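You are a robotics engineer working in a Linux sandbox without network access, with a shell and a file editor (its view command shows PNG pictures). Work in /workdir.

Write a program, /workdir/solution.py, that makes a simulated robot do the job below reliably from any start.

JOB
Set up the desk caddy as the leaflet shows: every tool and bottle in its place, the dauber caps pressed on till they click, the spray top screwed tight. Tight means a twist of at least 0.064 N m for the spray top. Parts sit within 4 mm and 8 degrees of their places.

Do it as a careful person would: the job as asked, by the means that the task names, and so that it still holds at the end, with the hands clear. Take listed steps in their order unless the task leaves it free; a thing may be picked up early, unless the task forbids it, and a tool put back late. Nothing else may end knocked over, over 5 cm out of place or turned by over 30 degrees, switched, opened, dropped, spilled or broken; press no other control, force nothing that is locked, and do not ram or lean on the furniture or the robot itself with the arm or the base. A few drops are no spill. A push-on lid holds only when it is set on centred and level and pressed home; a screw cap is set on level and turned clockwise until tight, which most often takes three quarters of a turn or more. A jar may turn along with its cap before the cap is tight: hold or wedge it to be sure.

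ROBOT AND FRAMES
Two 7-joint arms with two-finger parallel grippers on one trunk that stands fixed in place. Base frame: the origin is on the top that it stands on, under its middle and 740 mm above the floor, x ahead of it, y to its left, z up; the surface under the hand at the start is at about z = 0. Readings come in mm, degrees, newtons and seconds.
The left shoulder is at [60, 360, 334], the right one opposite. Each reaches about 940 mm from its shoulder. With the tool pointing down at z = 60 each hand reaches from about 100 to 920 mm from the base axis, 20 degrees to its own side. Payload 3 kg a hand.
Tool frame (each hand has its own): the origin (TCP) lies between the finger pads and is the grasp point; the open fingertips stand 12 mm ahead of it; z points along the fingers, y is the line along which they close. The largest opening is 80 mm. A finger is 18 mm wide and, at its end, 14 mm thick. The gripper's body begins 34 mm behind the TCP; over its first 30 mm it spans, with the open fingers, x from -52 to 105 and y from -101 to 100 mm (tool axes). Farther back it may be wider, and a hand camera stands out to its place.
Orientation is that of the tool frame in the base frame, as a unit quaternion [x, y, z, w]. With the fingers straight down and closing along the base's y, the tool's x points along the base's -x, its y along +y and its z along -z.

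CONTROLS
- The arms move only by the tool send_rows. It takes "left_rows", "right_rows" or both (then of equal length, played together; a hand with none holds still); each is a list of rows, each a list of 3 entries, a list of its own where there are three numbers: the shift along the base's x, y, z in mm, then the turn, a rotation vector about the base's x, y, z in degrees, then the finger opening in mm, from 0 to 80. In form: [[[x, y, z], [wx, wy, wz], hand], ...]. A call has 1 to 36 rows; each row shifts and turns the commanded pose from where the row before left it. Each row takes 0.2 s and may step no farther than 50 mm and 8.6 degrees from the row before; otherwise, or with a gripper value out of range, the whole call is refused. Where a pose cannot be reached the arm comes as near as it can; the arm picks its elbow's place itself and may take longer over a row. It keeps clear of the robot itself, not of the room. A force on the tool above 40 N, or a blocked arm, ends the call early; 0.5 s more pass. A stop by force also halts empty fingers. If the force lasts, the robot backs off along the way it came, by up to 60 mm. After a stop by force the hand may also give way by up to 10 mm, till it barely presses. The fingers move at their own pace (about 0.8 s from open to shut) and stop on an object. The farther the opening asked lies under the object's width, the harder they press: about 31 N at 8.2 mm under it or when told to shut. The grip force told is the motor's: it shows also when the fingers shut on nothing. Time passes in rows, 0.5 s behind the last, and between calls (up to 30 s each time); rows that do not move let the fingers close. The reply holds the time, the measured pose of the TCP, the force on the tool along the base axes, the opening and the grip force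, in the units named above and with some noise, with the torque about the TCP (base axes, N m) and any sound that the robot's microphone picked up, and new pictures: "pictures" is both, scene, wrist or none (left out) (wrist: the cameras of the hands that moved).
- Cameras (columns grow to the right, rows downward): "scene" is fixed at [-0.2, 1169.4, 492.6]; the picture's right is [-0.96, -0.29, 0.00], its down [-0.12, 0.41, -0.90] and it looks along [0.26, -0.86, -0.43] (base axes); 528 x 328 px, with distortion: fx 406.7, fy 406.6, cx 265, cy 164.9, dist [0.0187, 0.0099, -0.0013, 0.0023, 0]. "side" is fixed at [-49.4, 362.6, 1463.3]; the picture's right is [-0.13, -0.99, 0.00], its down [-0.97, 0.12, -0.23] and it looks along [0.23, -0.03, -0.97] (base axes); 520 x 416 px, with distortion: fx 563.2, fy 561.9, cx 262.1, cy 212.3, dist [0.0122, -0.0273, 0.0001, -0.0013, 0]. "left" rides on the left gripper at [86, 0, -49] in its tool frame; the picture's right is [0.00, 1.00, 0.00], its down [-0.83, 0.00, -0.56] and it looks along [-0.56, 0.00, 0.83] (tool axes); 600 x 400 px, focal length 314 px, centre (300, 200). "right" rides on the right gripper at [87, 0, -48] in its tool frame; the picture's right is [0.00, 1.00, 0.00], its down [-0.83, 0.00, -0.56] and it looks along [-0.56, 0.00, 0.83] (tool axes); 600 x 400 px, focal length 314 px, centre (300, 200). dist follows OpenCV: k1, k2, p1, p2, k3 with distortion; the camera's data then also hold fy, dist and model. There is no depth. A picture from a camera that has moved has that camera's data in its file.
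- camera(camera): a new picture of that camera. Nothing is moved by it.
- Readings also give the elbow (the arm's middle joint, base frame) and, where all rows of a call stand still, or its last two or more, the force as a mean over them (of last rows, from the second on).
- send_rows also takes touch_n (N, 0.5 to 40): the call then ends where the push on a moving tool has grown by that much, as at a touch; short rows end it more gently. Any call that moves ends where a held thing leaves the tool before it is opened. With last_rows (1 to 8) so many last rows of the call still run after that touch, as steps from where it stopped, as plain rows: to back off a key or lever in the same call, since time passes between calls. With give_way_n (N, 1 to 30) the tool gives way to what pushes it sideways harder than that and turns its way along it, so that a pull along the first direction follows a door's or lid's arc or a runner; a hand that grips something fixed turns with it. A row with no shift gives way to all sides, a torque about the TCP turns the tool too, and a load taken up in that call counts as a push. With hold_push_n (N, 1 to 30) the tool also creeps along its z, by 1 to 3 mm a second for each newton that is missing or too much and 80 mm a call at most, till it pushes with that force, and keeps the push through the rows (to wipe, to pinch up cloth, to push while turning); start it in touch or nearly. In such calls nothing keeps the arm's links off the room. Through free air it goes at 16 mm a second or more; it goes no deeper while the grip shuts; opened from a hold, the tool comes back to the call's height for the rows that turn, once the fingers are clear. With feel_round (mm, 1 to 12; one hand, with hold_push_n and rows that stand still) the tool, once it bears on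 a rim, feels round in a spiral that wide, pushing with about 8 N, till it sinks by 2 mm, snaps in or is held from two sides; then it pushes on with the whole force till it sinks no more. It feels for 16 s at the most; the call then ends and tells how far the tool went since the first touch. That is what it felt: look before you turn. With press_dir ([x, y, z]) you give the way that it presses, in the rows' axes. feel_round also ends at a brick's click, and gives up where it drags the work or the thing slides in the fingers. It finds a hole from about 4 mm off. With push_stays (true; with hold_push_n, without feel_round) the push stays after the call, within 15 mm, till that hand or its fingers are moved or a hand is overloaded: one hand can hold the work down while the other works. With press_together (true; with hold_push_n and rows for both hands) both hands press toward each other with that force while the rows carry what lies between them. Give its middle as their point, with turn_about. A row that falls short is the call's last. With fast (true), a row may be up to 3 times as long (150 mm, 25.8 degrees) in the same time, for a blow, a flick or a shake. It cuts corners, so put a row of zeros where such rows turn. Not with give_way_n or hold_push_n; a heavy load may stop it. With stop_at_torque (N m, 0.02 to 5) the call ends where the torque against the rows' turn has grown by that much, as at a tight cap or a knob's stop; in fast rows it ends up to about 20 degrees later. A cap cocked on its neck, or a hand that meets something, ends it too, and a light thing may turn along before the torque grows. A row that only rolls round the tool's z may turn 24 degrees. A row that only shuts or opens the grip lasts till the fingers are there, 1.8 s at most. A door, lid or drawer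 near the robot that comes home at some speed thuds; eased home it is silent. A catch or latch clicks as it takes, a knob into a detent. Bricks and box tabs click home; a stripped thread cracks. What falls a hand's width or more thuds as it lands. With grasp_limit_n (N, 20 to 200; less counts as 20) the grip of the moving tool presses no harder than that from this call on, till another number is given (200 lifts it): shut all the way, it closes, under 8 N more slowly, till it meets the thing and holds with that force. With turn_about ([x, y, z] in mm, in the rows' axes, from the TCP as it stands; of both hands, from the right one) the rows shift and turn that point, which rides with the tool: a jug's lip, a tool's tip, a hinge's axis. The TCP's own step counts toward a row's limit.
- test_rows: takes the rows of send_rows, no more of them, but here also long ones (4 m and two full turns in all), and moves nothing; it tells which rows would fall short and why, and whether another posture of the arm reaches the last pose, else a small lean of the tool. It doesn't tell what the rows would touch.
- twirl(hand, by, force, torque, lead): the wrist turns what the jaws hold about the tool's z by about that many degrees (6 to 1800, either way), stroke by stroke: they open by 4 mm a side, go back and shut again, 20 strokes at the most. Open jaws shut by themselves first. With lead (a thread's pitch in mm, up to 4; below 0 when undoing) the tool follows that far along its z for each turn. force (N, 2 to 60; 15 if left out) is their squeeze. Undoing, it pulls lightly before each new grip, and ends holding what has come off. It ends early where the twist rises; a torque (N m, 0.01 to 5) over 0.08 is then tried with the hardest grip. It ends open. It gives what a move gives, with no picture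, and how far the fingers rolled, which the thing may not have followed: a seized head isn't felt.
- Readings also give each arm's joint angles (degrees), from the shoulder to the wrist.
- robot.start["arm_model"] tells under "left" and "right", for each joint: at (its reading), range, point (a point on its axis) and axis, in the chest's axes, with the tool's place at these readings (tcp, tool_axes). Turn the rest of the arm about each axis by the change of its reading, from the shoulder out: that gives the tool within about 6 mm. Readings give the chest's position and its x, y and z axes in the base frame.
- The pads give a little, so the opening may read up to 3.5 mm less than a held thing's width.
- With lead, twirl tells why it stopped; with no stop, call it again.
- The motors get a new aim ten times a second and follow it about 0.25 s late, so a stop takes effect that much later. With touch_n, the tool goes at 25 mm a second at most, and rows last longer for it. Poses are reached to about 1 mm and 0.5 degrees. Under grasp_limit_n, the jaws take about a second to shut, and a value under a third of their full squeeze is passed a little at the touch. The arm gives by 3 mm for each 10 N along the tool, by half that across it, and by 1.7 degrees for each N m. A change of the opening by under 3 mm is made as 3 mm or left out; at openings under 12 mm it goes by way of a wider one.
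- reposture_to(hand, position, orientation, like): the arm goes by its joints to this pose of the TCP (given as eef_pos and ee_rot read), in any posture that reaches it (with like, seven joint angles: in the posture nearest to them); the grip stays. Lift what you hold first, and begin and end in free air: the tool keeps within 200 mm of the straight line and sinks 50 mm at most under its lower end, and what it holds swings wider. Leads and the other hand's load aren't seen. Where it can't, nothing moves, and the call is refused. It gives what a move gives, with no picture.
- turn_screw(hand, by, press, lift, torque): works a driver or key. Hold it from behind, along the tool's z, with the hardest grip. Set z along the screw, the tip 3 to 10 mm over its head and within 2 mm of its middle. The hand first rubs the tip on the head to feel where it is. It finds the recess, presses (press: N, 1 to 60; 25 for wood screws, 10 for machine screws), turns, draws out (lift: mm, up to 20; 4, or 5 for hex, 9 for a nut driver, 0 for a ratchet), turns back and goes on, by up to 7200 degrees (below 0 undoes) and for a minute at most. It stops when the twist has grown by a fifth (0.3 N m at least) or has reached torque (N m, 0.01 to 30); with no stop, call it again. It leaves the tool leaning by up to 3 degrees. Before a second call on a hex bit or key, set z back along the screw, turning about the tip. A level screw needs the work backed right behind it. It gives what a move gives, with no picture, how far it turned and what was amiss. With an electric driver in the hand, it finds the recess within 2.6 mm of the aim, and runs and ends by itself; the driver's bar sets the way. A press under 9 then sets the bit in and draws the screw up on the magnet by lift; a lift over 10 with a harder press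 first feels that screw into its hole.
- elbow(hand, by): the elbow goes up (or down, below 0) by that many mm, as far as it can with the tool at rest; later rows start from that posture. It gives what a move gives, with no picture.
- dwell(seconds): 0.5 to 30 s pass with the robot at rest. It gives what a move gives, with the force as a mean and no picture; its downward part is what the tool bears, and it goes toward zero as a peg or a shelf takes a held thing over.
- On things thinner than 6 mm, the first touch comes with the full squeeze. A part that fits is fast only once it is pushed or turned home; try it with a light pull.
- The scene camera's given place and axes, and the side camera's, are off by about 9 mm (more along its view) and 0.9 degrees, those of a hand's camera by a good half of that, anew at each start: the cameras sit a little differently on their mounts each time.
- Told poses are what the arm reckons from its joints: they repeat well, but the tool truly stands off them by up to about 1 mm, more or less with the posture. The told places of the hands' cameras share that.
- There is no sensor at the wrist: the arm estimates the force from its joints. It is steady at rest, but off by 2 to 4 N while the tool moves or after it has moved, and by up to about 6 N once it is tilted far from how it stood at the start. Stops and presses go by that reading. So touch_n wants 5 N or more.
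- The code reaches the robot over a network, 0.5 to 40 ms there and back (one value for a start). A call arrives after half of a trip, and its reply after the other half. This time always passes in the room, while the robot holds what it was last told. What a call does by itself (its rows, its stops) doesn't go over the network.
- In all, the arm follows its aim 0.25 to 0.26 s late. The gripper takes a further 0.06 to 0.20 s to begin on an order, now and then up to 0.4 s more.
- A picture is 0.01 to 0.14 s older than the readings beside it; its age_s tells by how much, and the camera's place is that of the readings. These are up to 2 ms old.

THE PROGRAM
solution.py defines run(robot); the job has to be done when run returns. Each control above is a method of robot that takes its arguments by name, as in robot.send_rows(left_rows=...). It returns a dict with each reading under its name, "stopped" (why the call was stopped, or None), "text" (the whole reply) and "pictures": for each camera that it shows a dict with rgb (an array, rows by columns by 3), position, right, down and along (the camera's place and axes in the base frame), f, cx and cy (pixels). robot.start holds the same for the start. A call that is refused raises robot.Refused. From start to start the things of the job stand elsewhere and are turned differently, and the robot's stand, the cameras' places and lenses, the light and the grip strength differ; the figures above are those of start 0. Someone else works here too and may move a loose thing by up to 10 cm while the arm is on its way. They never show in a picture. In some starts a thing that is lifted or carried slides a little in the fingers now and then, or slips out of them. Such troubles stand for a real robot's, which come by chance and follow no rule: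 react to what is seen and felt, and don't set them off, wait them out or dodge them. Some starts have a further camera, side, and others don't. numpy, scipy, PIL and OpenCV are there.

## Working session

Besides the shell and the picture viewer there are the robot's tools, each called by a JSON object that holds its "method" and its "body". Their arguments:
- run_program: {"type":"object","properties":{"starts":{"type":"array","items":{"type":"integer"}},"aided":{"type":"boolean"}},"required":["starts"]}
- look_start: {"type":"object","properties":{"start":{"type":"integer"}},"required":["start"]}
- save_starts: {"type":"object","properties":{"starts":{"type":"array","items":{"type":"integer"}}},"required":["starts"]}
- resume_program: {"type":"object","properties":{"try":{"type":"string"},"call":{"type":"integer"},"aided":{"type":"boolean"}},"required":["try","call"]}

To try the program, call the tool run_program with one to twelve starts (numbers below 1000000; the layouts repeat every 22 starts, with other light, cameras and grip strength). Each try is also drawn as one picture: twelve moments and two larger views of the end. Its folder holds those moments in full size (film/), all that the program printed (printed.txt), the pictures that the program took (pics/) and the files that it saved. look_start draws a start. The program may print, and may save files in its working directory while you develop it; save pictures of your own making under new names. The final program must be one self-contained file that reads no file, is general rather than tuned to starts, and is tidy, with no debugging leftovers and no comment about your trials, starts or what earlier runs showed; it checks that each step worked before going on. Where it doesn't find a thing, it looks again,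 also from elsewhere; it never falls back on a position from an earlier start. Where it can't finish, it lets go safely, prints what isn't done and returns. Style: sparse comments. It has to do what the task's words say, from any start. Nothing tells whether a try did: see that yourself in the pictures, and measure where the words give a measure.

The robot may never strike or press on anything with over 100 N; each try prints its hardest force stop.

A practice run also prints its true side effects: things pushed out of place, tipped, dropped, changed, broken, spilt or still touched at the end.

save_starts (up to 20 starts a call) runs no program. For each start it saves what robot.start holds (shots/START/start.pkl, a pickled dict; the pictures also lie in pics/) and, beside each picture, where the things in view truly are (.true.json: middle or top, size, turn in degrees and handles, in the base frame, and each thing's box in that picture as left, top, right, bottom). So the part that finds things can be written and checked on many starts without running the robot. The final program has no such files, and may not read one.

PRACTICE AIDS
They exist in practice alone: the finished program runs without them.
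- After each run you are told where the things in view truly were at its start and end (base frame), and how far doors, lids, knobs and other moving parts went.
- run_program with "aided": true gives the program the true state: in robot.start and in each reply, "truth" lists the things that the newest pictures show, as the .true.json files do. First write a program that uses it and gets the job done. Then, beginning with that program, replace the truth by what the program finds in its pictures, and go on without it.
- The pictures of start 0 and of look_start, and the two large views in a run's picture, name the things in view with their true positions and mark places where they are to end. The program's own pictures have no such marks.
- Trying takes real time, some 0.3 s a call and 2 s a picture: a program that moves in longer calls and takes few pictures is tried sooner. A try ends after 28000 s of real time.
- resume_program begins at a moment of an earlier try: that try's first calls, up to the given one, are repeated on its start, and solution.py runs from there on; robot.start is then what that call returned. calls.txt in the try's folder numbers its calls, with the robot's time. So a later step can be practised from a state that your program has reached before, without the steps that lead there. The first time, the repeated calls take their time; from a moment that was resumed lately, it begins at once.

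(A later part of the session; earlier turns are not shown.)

```bash
cd /workdir && wc -l src/* dev/*.py && cat src/10_kin.py
```

```text
   196 src/10_kin.py
   241 src/20_shapes.py
   277 src/30_vision.py
   150 src/40_world.py
   147 src/50_arm.py
   317 src/60_plan.py
    44 dev/base0.py
     7 dev/build.py
    56 dev/cal0.py
    18 dev/exp1.py
    33 dev/exp10.py
    32 dev/exp2.py
    13 dev/exp3.py
     7 dev/exp4.py
    14 dev/exp5.py
     9 dev/exp6.py
    14 dev/exp7.py
    24 dev/exp8.py
    27 dev/exp9.py
    24 dev/exp_meas.py
    38 dev/exp_survey.py
    39 dev/fake.py
    39 dev/fitcol.py
    36 dev/geo.py
    41 dev/hl.py
    29 dev/kin0.py
    12 dev/lg.py
    18 dev/mkfound.py
    14 dev/mosaic.py
    19 dev/ortho.py
    11 dev/pv.py
    24 dev/rec.py
    28 dev/t_one.py
    14 dev/t_plan.py
    24 dev/t_search.py
    22 dev/t_shape.py
    15 dev/t_why.py
    28 dev/t_world.py
    19 dev/tab.py
    55 dev/tune.py
    33 dev/tune_caddy.py
    46 dev/v.py
  2254 total
import copy
from collections import namedtuple
from functools import cache

import cv2
import numpy as np
from scipy import ndimage
from scipy.spatial.transform import Rotation

HANDS = ("left", "right")
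UP = np.array([0.0, 0.0, 1.0])
DOWN = np.diag([-1.0, 1.0, -1.0])


# ---------------------------------------------------------------- geometry

def turn(axis, degrees):
    """Rotation about a unit axis; degrees may be an array."""
    k = np.cross(np.eye(3), np.asarray(axis, float))
    a = np.radians(degrees)[..., None, None]
    return np.eye(3) + np.sin(a) * k + (1 - np.cos(a)) * (k @ k)


def rx(degrees):
    return turn((1, 0, 0), degrees)


def ry(degrees):
    return turn((0, 1, 0), degrees)


def rz(degrees):
    return turn((0, 0, 1), degrees)


def rotvec(R):
    return Rotation.from_matrix(R).as_rotvec(degrees=True)


def rotmat(v):
    return Rotation.from_rotvec(v, degrees=True).as_matrix()


def norm(v):
    return np.linalg.norm(v, axis=-1)


def unit(v):
    return v / np.maximum(norm(v), 1e-9)[..., None]


def aligned(a, b):
    """The smallest rotation that turns one direction into another."""
    return Rotation.align_vectors([b], [a])[0].as_matrix()


def wrap(degrees):
    return (degrees + 180) % 360 - 180


def heading(v):
    return np.degrees(np.arctan2(v[1], v[0]))


class Pose:
    def __init__(self, p=(0, 0, 0), R=np.eye(3)):
        self.p, self.R = np.array(p, float), np.array(R, float)

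    def __matmul__(self, other):
        return Pose(self.p + self.R @ other.p, self.R @ other.R)

    def __call__(self, points):
        return np.asarray(points, float) @ self.R.T + self.p

    def inv(self):
        return Pose(-self.p @ self.R, self.R.T)

    def shifted(self, by):
        return Pose(self.p + by, self.R)

    def raised(self, by):
        return self.shifted(UP * by)

    def at_height(self, z):
        return self.raised(z - self.p[2])

    def nudged(self, x):
        """Shifted by x[:3] and turned by x[3:], both in its own axes."""
        return self @ Pose(x[:3], rotmat(x[3:6]))

    def towards(self, other, share):
        return Pose(self.p + share * (other.p - self.p), rotmat(share * rotvec(other.R @ self.R.T)) @ self.R)

    def tilt(self):
        return np.degrees(np.arccos(np.clip(self.R[2, 2], -1, 1)))


def flat_pose(x, y, z=0.0, yaw=0.0):
    return Pose((x, y, z), rz(yaw))


def tool_axes(yaw, lean=0.0):
    """Fingers down, camera looking towards yaw; a positive lean moves the wrist that way."""
    return rz(yaw) @ ry(lean) @ DOWN


def twist(R):
    """The part of a rotation that goes about z, in degrees."""
    return np.degrees(np.arctan2(R[..., 1, 0] - R[..., 0, 1], R[..., 0, 0] + R[..., 1, 1]))


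def steps_between(a, b, mm=45.0, degrees=8.0):
    return max(1, int(np.ceil(max(norm(b.p - a.p) / mm, norm(rotvec(b.R @ a.R.T)) / degrees))))


# ---------------------------------------------------------------- arm model

# link, centre with all joints at zero (from the shoulder), radius
LINK_BALLS = np.array([
    (0, 0, 0, -290, 85), (0, -85, 0, -290, 85), (0, 0, 0, -210, 65), (1, 0, 0, -140, 62),
    (1, 0, -35, -70, 62), (1, 0, -68, 0, 65), (2, 0, 68, 0, 65), (2, 0, 35, 70, 62), (2, 0, 0, 140, 60),
    (3, 0, 0, 215, 58), (3, 40, 30, 275, 56), (3, 82, 55, 316, 58), (4, 82, -55, 316, 58),
    (4, 35, -30, 365, 56), (4, 0, 0, 420, 58), (5, 0, 0, 475, 56), (5, 0, 50, 535, 42), (5, 0, 80, 590, 34),
    (5, 0, 85, 645, 36), (5, 0, 78, 700, 52), (6, 0, 0, 700, 54), (6, -50, 0, 690, 48), (6, -88, 0, 680, 48),
    (7, -88, 0, 745, 46), (7, -88, 0, 780, 46)], float)
# centre in the tool's frame, radius
HAND_BALLS = np.array([(0, 0, -10, 28), (0, 70, -70, 40), (0, -70, -70, 40), (0, 25, -70, 40), (0, -25, -70, 40),
                       (90, 0, -66, 28), (50, 0, -80, 24), (-35, 0, -64, 24)], float)
BALL_LINKS = np.r_[LINK_BALLS[:, 0], [7] * len(HAND_BALLS)].astype(int)
BALL_RADII = np.r_[LINK_BALLS[:, 4], HAND_BALLS[:, 3]]
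IN_HAND = np.arange(len(BALL_RADII)) >= len(LINK_BALLS)


class Chain:
    """Kinematics of one arm; every method takes a batch of postures."""

    def __init__(self, model, chest):
        point, axis = np.array(model["point"], float), unit(np.array(model["axis"], float))
        tcp = np.array(model["tcp"], float)
        for j, angle in enumerate(model["at"]):
            R, c = turn(axis[j], -angle), point[j].copy()
            point[j:], axis[j:], tcp = (point[j:] - c) @ R.T + c, axis[j:] @ R.T, R @ (tcp - c) + c
        self.point, self.axis, self.tcp = point + chest, np.round(axis), tcp + chest
        self.low, self.high = np.array(model["range"], float).T
        self.shoulder = self.point[0]
        self.centres = np.vstack([LINK_BALLS[:, 1:4] + self.shoulder, HAND_BALLS[:, :3] + self.tcp])

    def links(self, q):
        R, t = [np.tile(np.eye(3), (len(q), 1, 1))], [np.zeros((len(q), 3))]
        for j in range(7):
            pivot = R[-1] @ self.point[j] + t[-1]
            R.append(R[-1] @ turn(self.axis[j], q[:, j]))
            t.append(pivot - R[-1] @ self.point[j])
        return np.stack(R, 1), np.stack(t, 1)

    def tool(self, q):
        R, t = self.links(q)
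        return R[:, 7] @ self.tcp + t[:, 7], R[:, 7]

    def balls(self, q):
        R, t = self.links(q)
        return (R[:, BALL_LINKS] @ self.centres[..., None])[..., 0] + t[:, BALL_LINKS]

    def solve(self, q, p, R, rounds):
        """Least-motion steps to the poses, as the robot's own controller makes them."""
        for _ in range(rounds):
            Rs, ts = self.links(q)
            tcp = Rs[:, 7] @ self.tcp + ts[:, 7]
            axes = np.einsum("nkij,kj->nki", Rs[:, :7], self.axis)
            pivots = np.einsum("nkij,kj->nki", Rs[:, :7], self.point) + ts[:, :7]
            J = np.concatenate([np.cross(axes, tcp[:, None] - pivots) / 1000, axes], 2)
            miss = np.c_[(p - tcp) / 1000, np.radians(rotvec(R @ Rs[:, 7].transpose(0, 2, 1)))]
            gain = np.linalg.solve(J.transpose(0, 2, 1) @ J + 2e-4 * np.eye(6), miss[..., None])
            step = np.degrees(J @ gain)[..., 0]
            q = np.clip(q + step / np.maximum(1, abs(step).max(1) / 20)[:, None], self.low, self.high)
        tcp, axes = self.tool(q)
        return q, (norm(p - tcp) < 1.5) & (norm(rotvec(R @ axes.transpose(0, 2, 1))) < 0.7)

    def postures(self, p, R, swivels=(0, -25, 25, -55, 55, -90, 90)):
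        """Several postures for each pose, shaped (poses, swivels, 7), and which of them reach it."""
        p, R = np.repeat(p, len(swivels), 0), np.repeat(R, len(swivels), 0)
        swivel = np.tile(swivels, len(p) // len(swivels))
        sense = self.axis[0, 2]
        wrist = p - 150 * R[:, :, 2] - self.shoulder
        bearing = np.degrees(np.arctan2(wrist[:, 1], wrist[:, 0]))
        far = np.clip((norm(wrist) - 300) / 500, 0, 1)
        q = np.c_[sense * bearing - 0.8 * swivel, -15 + 70 * far, swivel, 160 - 100 * far,
                  0 * far, 35 + 35 * far, 0 * far]
        roll = sense * twist(self.tool(q)[1].transpose(0, 2, 1) @ R)
        middle = (self.low[6] + self.high[6]) / 2
        q[:, 6] = middle + wrap(roll - middle)
        q, ok = self.solve(q, p, R, 16)
        return q.reshape(-1, len(swivels), 7), ok.reshape(-1, len(swivels))

    def slack(self, q):
        return np.minimum(q - self.low, self.high - q).min(-1)
```

```bash
cd /workdir && cat src/20_shapes.py
```

```text
# ---------------------------------------------------------------- shapes

# mean, then the lower triangle of the spread, of (log red/green, log blue/green, log brightness) over the table's
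COLOURS = {
    "table": (0.00, 0.00, -0.10, 0.028, 0.008, 0.021, 0.018, 0.038, 0.280),
    "blue": (0.02, 0.16, 0.43, 0.023, 0.000, 0.022, 0.043, 0.016, 0.148),
    "shade": (-0.02, 0.19, -0.26, 0.056, -0.015, 0.022, 0.289, -0.042, 0.261),
    "wood": (0.37, -0.22, -0.07, 0.049, -0.043, 0.049, 0.039, 0.161, 0.315),
    "white": (0.18, 0.12, 0.56, 0.024, 0.004, 0.028, 0.058, 0.055, 0.123),
    "black": (0.16, 0.06, -1.10, 0.076, 0.021, 0.049, 0.041, 0.032, 0.367),
    "teal": (-0.52, 0.06, -0.52, 0.242, -0.001, 0.031, 0.152, 0.113, 0.179),
    "pink": (0.66, 0.22, -0.17, 0.083, 0.034, 0.029, 0.003, 0.114, 0.186),
    "navy": (0.05, 0.74, -1.12, 0.122, 0.053, 0.185, 0.220, -0.087, 0.208),
    "lilac": (0.32, 0.36, -0.06, 0.048, 0.065, 0.058, -0.060, -0.225, 0.326),
    "slate": (0.16, 0.30, -0.33, 0.063, 0.012, 0.026, 0.012, 0.056, 0.142),
    "red": (0.58, 0.09, 0.02, 0.225, 0.018, 0.026, -0.166, 0.115, 0.209),
    "pale": (0.26, 0.04, -0.03, 0.033, 0.001, 0.025, 0.027, 0.093, 0.190),
    "rose": (0.34, 0.08, 0.16, 0.039, 0.003, 0.026, -0.025, 0.097, 0.206),
    "steel": (0.21, 0.03, 0.22, 0.043, -0.003, 0.042, 0.049, 0.213, 0.202),
    "cream": (0.25, -0.17, 0.43, 0.056, -0.038, 0.038, -0.028, 0.019, 0.151),
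    "mint": (-0.22, -0.05, 0.11, 0.048, 0.011, 0.025, 0.036, 0.108, 0.157),
    "denim": (0.08, 0.27, -0.17, 0.044, -0.023, 0.039, -0.007, 0.035, 0.184),
    "card": (0.22, 0.04, 0.34, 0.035, -0.014, 0.038, 0.001, 0.057, 0.167),
    "frost": (0.14, 0.08, 0.07, 0.033, 0.018, 0.020, 0.078, 0.038, 0.116),
    "tan": (0.16, -0.06, -0.55, 0.074, -0.014, 0.036, -0.030, 0.134, 0.240),
    "mirror": (0.01, -0.03, -0.30, 0.040, 0.003, 0.037, 0.003, 0.080, 0.135),
    "hair": (0.16, 0.06, -0.98, 0.103, 0.038, 0.036, -0.210, 0.135, 0.527),
    "chrome": (0.20, 0.01, -0.03, 0.052, -0.031, 0.062, 0.029, 0.089, 0.238),
    "ivory": (0.20, 0.01, 0.53, 0.041, -0.035, 0.042, 0.002, 0.031, 0.141),
    "glaze": (0.16, 0.06, -0.15, 0.070, 0.017, 0.037, 0.082, 0.066, 0.240),
    "bore": (0.23, 0.05, -0.25, 0.027, -0.002, 0.024, -0.050, 0.211, 0.309),
}
COLOUR = {name: k for k, name in enumerate([*COLOURS, "any"])}
RAGGED = [COLOUR[name] for name in ("red", "hair")]


def spread_along(counts):
    """Owner of each of sum(counts) samples, and its share of the way along that owner."""
    owner = np.repeat(np.arange(len(counts)), counts)
    return owner, (np.arange(len(owner)) - np.repeat(np.cumsum(counts) - counts, counts) + 0.5) / counts[owner]


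class Part:
    """A solid swept along its z from rows of (half width, height, colour from there on); round if it has no depth."""

    def __init__(self, rows, depth=None, corner=0.3, at=Pose(), hollow=False):
        self.half, self.z = np.array([row[:2] for row in rows], float).T
        self.depth, self.at, self.hollow = depth, at, hollow
        if not hollow:
            rows = [(0, rows[0][1], rows[0][2]), *rows, (0, rows[-1][1], rows[-1][2])]
        else:
            rows = [(0, rows[0][1], rows[0][2]), *rows, (rows[-1][0] + 0.2, *rows[-1][1:])]
        half, z = np.array([row[:2] for row in rows], float).T[..., None]
        if depth is None:
            a = np.radians(np.arange(0, 360, 9))
            x, y, facing = half * np.cos(a), half * np.sin(a), a + np.radians(4.5)
        else:
            arc = np.linspace(0, 90, 6) if corner > 1 else np.array([45.0])
            a = np.radians(np.concatenate([arc + quarter for quarter in (0, 90, 180, 270)]))
            side = np.repeat([(1, 1), (-1, 1), (-1, -1), (1, -1)], len(arc), 0).T
            r = np.minimum(half, corner if corner > 1 else 0)
            x, y = side[0] * (half - r) + r * np.cos(a), side[1] * (depth - r) + r * np.sin(a)
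            facing = a + (np.roll(a, -1) - a) % (2 * np.pi) / 2
        corners = np.dstack([x, y, z + 0 * x])
        out = np.c_[np.cos(facing), np.sin(facing), 0 * facing]
        rise, flare = np.diff(z, axis=0), (np.diff(corners, axis=0) * out).sum(2)
        flare = np.where(rise == 0, np.diff(half, axis=0), flare)
        normals = unit(out * rise[..., None] - UP * flare[..., None]) * (-1 if hollow else 1)
        self.corners, self.normals = at(corners), normals @ at.R.T
        self.colours = np.array([COLOUR[row[2]] for row in rows[:-1]])[:, None] + np.zeros(len(facing), int)

    def placed(self, pose):
        part = copy.copy(self)
        part.at, part.corners, part.normals = pose @ self.at, pose(self.corners), self.normals @ pose.R.T
        return part

    def holds(self, points, margin=0.0):
        x, y, z = np.moveaxis(self.at.inv()(points), -1, 0)
        half = np.interp(z, self.z, self.half) + margin
        across = np.hypot(x, y) < half if self.depth is None else (abs(x) < half) & (abs(y) < self.depth + margin)
        return across & (z > self.z[0] - margin) & (z < self.z[-1] + margin + 1.1 * self.hollow)

    def faces(self, step):
        """Points over the surface, with normals, colours and the area that each stands for."""
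        after = np.roll(self.corners, -1, 1)
        a, b, c, d = (v.reshape(-1, 3) for v in (self.corners[:-1], after[:-1], self.corners[1:], after[1:]))
        wide = np.maximum(1, np.ceil(np.maximum(norm(b - a), norm(d - c)) / step)).astype(int)
        tall = np.maximum(1, np.ceil(np.maximum(norm(c - a), norm(d - b)) / step)).astype(int)
        quad, u = spread_along(wide)
        low, high = (a[quad] + u[:, None] * (b - a)[quad]), (c[quad] + u[:, None] * (d - c)[quad])
        strip, v = spread_along(tall[quad])
        quad = quad[strip]
        area = norm(np.cross(d - a, c - b)) / (2 * wide * tall)
        return (low[strip] + v[:, None] * (high - low)[strip], self.normals.reshape(-1, 3)[quad],
                self.colours.ravel()[quad], area[quad])

    def edges(self, step, rng):
        """Points along the mesh's edges, with their direction and the normals and colours on both sides."""
        V, N, C = self.corners, self.normals, self.colours
        middle = (V[:-1] + V[1:] + np.roll(V[:-1] + V[1:], -1, 1)) / 4
        rings = V[1:-1], np.roll(V, -1, 1)[1:-1], N[:-1], N[1:], middle[1:] - middle[:-1]
        seams = V[:-1], V[1:], np.roll(N, 1, 1), N, middle - np.roll(middle, 1, 1)
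        a, b, n1, n2, across = (np.vstack([p.reshape(-1, 3), q.reshape(-1, 3)]) for p, q in zip(rings, seams))
        c1, c2 = np.r_[C[:-1].ravel(), C.ravel()], np.r_[C[1:].ravel(), C.ravel()]
        bulging = ((n2 - n1) * across).sum(1) > 1e-6
        k, share = spread_along((norm(b - a) / step + rng.random(len(a))).astype(int) * (bulging | (c1 != c2)))
        return a[k] + share[:, None] * (b - a)[k], unit(b - a)[k], n1[k], n2[k], c1[k], c2[k], bulging[k]


def hole(x, y, rows, **shape):
    return Part(rows, at=Pose((x, y, 0)), hollow=True, **shape)


def block(half_x, half_y, low, high, colour, x=0.0, y=0.0, **shape):
    return Part([(half_x, low, colour), (half_x, high, colour)], half_y, at=Pose((x, y, 0)), **shape)


class Shape:
    """A thing's form and colours. rests: the tilts about its x at which it can stand or lie."""

    def __init__(self, *parts, rests=(0,), order=0, grain=None):
        rng = np.random.default_rng(0)
        self.parts, self.rests, self.order = parts, rests, order
        self.corners = np.vstack([part.corners.reshape(-1, 3) for part in parts])
        self.size = np.ptp(self.corners, axis=0)
        self.grain = grain or float(np.clip(np.sort(self.size)[1] / 5, 3, 14))
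        self.height = self.corners[:, 2].max()
        self.centre = UP * self.height / 2
        self.reach = norm(self.corners - self.centre).max()
        P, N, C, area = (np.concatenate(v) for v in zip(*(part.faces(1.6) for part in parts)))
        bare = ~self.holds(P + 0.3 * N) & self.holds(P - 0.3 * N, 0.2)
        self.points = P[bare]
        k = rng.choice(len(P), 400, p=area * bare / (area * bare).sum())
        self.skin = P[k], N[k], C[k]
        self.colour = np.bincount(C[k], 1.05 + N[k, 2]).argmax()
        step = np.clip(self.reach / 40, 1.5, 5)
        edges = [np.concatenate(v) for v in zip(*(part.edges(step, rng) for part in parts))]
        P, _, n1, n2, c1, c2, bulging = edges
        out = unit(n1 + n2)
        bare = ~self.holds(P + 0.6 * out) & self.holds(P - 0.6 * out, 0.3)
        self.edges = [v[bare & ~np.isin(c1, RAGGED) & ~np.isin(c2, RAGGED)] for v in edges]
        halo = P + out * np.clip(self.reach / 15, 3, 8)
        share = bare * bulging * ~self.holds(halo, 2) * (0.3 + norm(n1 - n2))
        k = rng.choice(len(P), 400, p=share / share.sum())
        self.halo = halo[k], n1[k], n2[k], c1[k]

    def holds(self, points, margin=0.0):
        solid = np.any([part.holds(points, margin) for part in self.parts if not part.hollow], 0)
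        return solid & ~np.any([part.holds(points, -margin) for part in self.parts if part.hollow], 0)

    def resting(self, tilt, floor=0.0):
        """Its pose at that tilt on a level floor, with its centre over the origin."""
        R = rx(tilt)
        return Pose((*-(R @ self.centre)[:2], floor - (self.corners @ R[2]).min()), R)


def dauber_shape(body):
    return Shape(Part([(15, 0, "glaze"), (17, 2, "glaze"), (17, 8, body), (17, 53.6, "glaze"), (17, 57, body),
                       (17, 63, body), (13.2, 65, body), (13.2, 71.5, body), (12, 72, "slate"), (11.5, 74, "slate"),
                       (8.4, 78, "slate")]), rests=(0, 90))


def rod(start, end, radius, colour):
    along = np.subtract(end, start)
    return Part([(radius, 0, colour), (radius, norm(along), colour)], at=Pose(start, aligned(UP, unit(along))))


def well(x, y, radius):
    return hole(x, y, [(radius, FLOOR, "shade"), (radius, 29, "blue")])


def slot(x, y, half_x, half_y):
    return hole(x, y, [(half_x, FLOOR, "shade"), (half_x, 29, "blue")], depth=half_y)


# The leaflet's plan of the caddy: x runs towards the bottles, y to the back.
FLOOR = 6.0
WELLS = {"black dauber": (16, 42, 17.9), "teal dauber": (66, 42, 17.9), "pink dauber": (116, 42, 17.9),
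         "spritz bottle": (16, -40, 17.9), "mister": (66, -40, 11.9), "scrubber": (116, -40, 16.4),
         "dome brush": (-108, -43, 20), "cup": (-91, 36, 30)}
SLOTS = {"divider": (-20, 0, 1.7, 55.4), "ruler": (-52, -60, 11.4, 1.8), "creaser": (-52, -24, 9.3, 2.8)}
CUP_HOLES = {"glue pen": (7.55, -13.05, 6.4), "detail brush": (-15.05, 0, 5.6), "mop brush": (7.55, 13.05, 7.1)}
HANDLE = [(-28, 0, 67), (-43, 0, 67), (-49, 0, 61), (-49, 0, 44), (-43, 0, 38), (-28, 0, 37)]

SHAPES = {
    "caddy": Shape(block(145.9, 77.9, 0, 29.7, "blue", corner=8),
                   *(well(*w) for w in WELLS.values()), *(slot(*s) for s in SLOTS.values()), order=1),
    "leaflet": Shape(Part([(210, 0, "any"), (210, 300, "any")], 1), rests=(-30,), order=1),
    "pedestal": Shape(Part([(72, 0, "white"), (70, 100, "white"), (60, 145, "white"), (62, 400, "white")]),
                      block(80, 94, 0, 22, "white", -75), block(75, 72, 0, 100, "white", -75)),
    "mast": Shape(Part([(50, 0, "black"), (50, 50, "black"), (40, 50, "black"), (40, 90, "black")]),
                  block(68, 27, 88, 107, "black", 3), rod((-20, 0, 100), (-190, 0, 800), 24, "black")),
    "holder": Shape(block(68.5, 19.5, 0, 20, "wood", corner=4), order=2),
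    "rack": Shape(*(block(108, 5, 0, 14, "wood", y=y) for y in (-45, 45)),
                  *(block(5, 45, 0, 6, "wood", x=x) for x in (-93, 93)),
                  *(block(2, 6, 14, 20, "wood", x + dx, y) for x in (-88, 0, 90) for dx in (-12, 12) for y in (-45, 45)),
                  order=2),
    "divider": Shape(Part([(54.8, 0, "card"), (54.8, 25, "card"), (69, 25, "card"), (72, 27, "card"), (72, 70, "card"),
                           (69, 77, "card"), (62, 80, "card")], 1.5), rests=(0, 90), order=2),
    "black dauber": dauber_shape("black"),
    "teal dauber": dauber_shape("teal"),
    "pink dauber": dauber_shape("pink"),
    "cap": Shape(Part([(16, 0, "frost"), (16.1, 17.6, "white"), (14.2, 19, "white")]), rests=(0, 90)),
    "spritz bottle": Shape(Part([(14.8, 0, "navy"), (16.8, 2, "navy"), (16.8, 54, "navy"), (15.2, 60.8, "navy"),
                                 (7.2, 67, "navy"), (7.1, 78.7, "navy")]), rests=(0, 90)),
    "mister": Shape(Part([(9.3, 0, "glaze"), (11, 2, "glaze"), (11, 8, "lilac"), (11, 56, "glaze"), (11, 61, "lilac"),
                          (11, 79, "lilac"), (8.3, 82, "lilac")]), rests=(0, 90)),
    "scrubber": Shape(Part([(13.8, 0, "pale"), (15.6, 2, "pale"), (15.6, 43, "red"), (17, 52, "red"), (15, 59, "red"),
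                            (8, 62, "red")]), rests=(0, 90)),
    "spray top": Shape(Part([(11.2, 0, "black"), (11.2, 14.6, "black"), (9.5, 16, "black"), (7.3, 16, "black"),
                             (6.7, 33, "black"), (5.5, 34, "black")]), rests=(105, 0)),
    "dome brush": Shape(Part([(17.8, 0, "tan"), (18, 23, "mirror"), (22.3, 23, "mirror"), (26.1, 29, "mirror"),
                              (25.3, 40, "steel"), (22.8, 46, "steel"), (17, 52, "steel"), (9, 56, "steel"),
                              (2, 57, "steel")]), rests=(0, 72)),
    "cup": Shape(Part([(26, 0, "rose"), (28.5, 3, "rose"), (29.3, 7.5, "glaze"), (29.4, 26.7, "rose"),
                       (28.7, 70, "rose"), (27.5, 78.3, "rose")]),
                 hole(0, 0, [(25.7, 70, "white"), (25.8, 70, "rose"), (25.8, 78.2, "rose")]),
                 *(hole(x, y, [(r, 12, "bore"), (r, 70, "white")]) for x, y, r in CUP_HOLES.values()),
                 *(rod(a, b, 3.6, "rose") for a, b in zip(HANDLE, HANDLE[1:])), rests=(0, 90, -90), order=1),
    "glue pen": Shape(Part([(3, 0, "mint"), (5.6, 3, "mint"), (5.6, 86, "white"), (5.6, 120, "white"),
                            (4, 122, "white")]), rests=(90,)),
    "detail brush": Shape(Part([(3, 0, "denim"), (4.8, 3, "denim"), (4.6, 110, "chrome"), (3.5, 130, "hair"),
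                                (1, 145, "hair")]), rests=(90,)),
    "mop brush": Shape(Part([(4, 0, "black"), (6, 3, "black"), (6, 112.7, "chrome"), (6.5, 130, "hair"), (11.5, 150, "hair"),
                             (8, 164, "hair")]), rests=(90,)),
    "ruler": Shape(Part([(9, 0, "cream"), (11, 2, "cream"), (11, 148, "cream"), (9, 150, "cream")], 1.5),
                   rests=(90,), order=2),
    "creaser": Shape(Part([(7, 0, "ivory"), (9, 2, "ivory"), (9, 100, "ivory"), (6, 116, "ivory"), (1, 130, "ivory")], 2.5),
                     rests=(90,), order=2),
}

# How things lie on their stands before the job.
STANDS = {
    "rack": {name: Pose((x, -65, z), rx(-90)) for name, x, z in (
        ("mop brush", 91, 20), ("ruler", 46, 15.5), ("glue pen", 1, 19.6), ("creaser", -42, 16.5),
        ("detail brush", -87, 18.8))},
    "holder": {"divider": Pose((0, 0, 4))},
}
LOADED = {stand: Shape(*SHAPES[stand].parts, *(part.placed(pose) for name, pose in load.items()
                                               for part in SHAPES[name].parts), order=1, grain=6)
          for stand, load in STANDS.items()}
```

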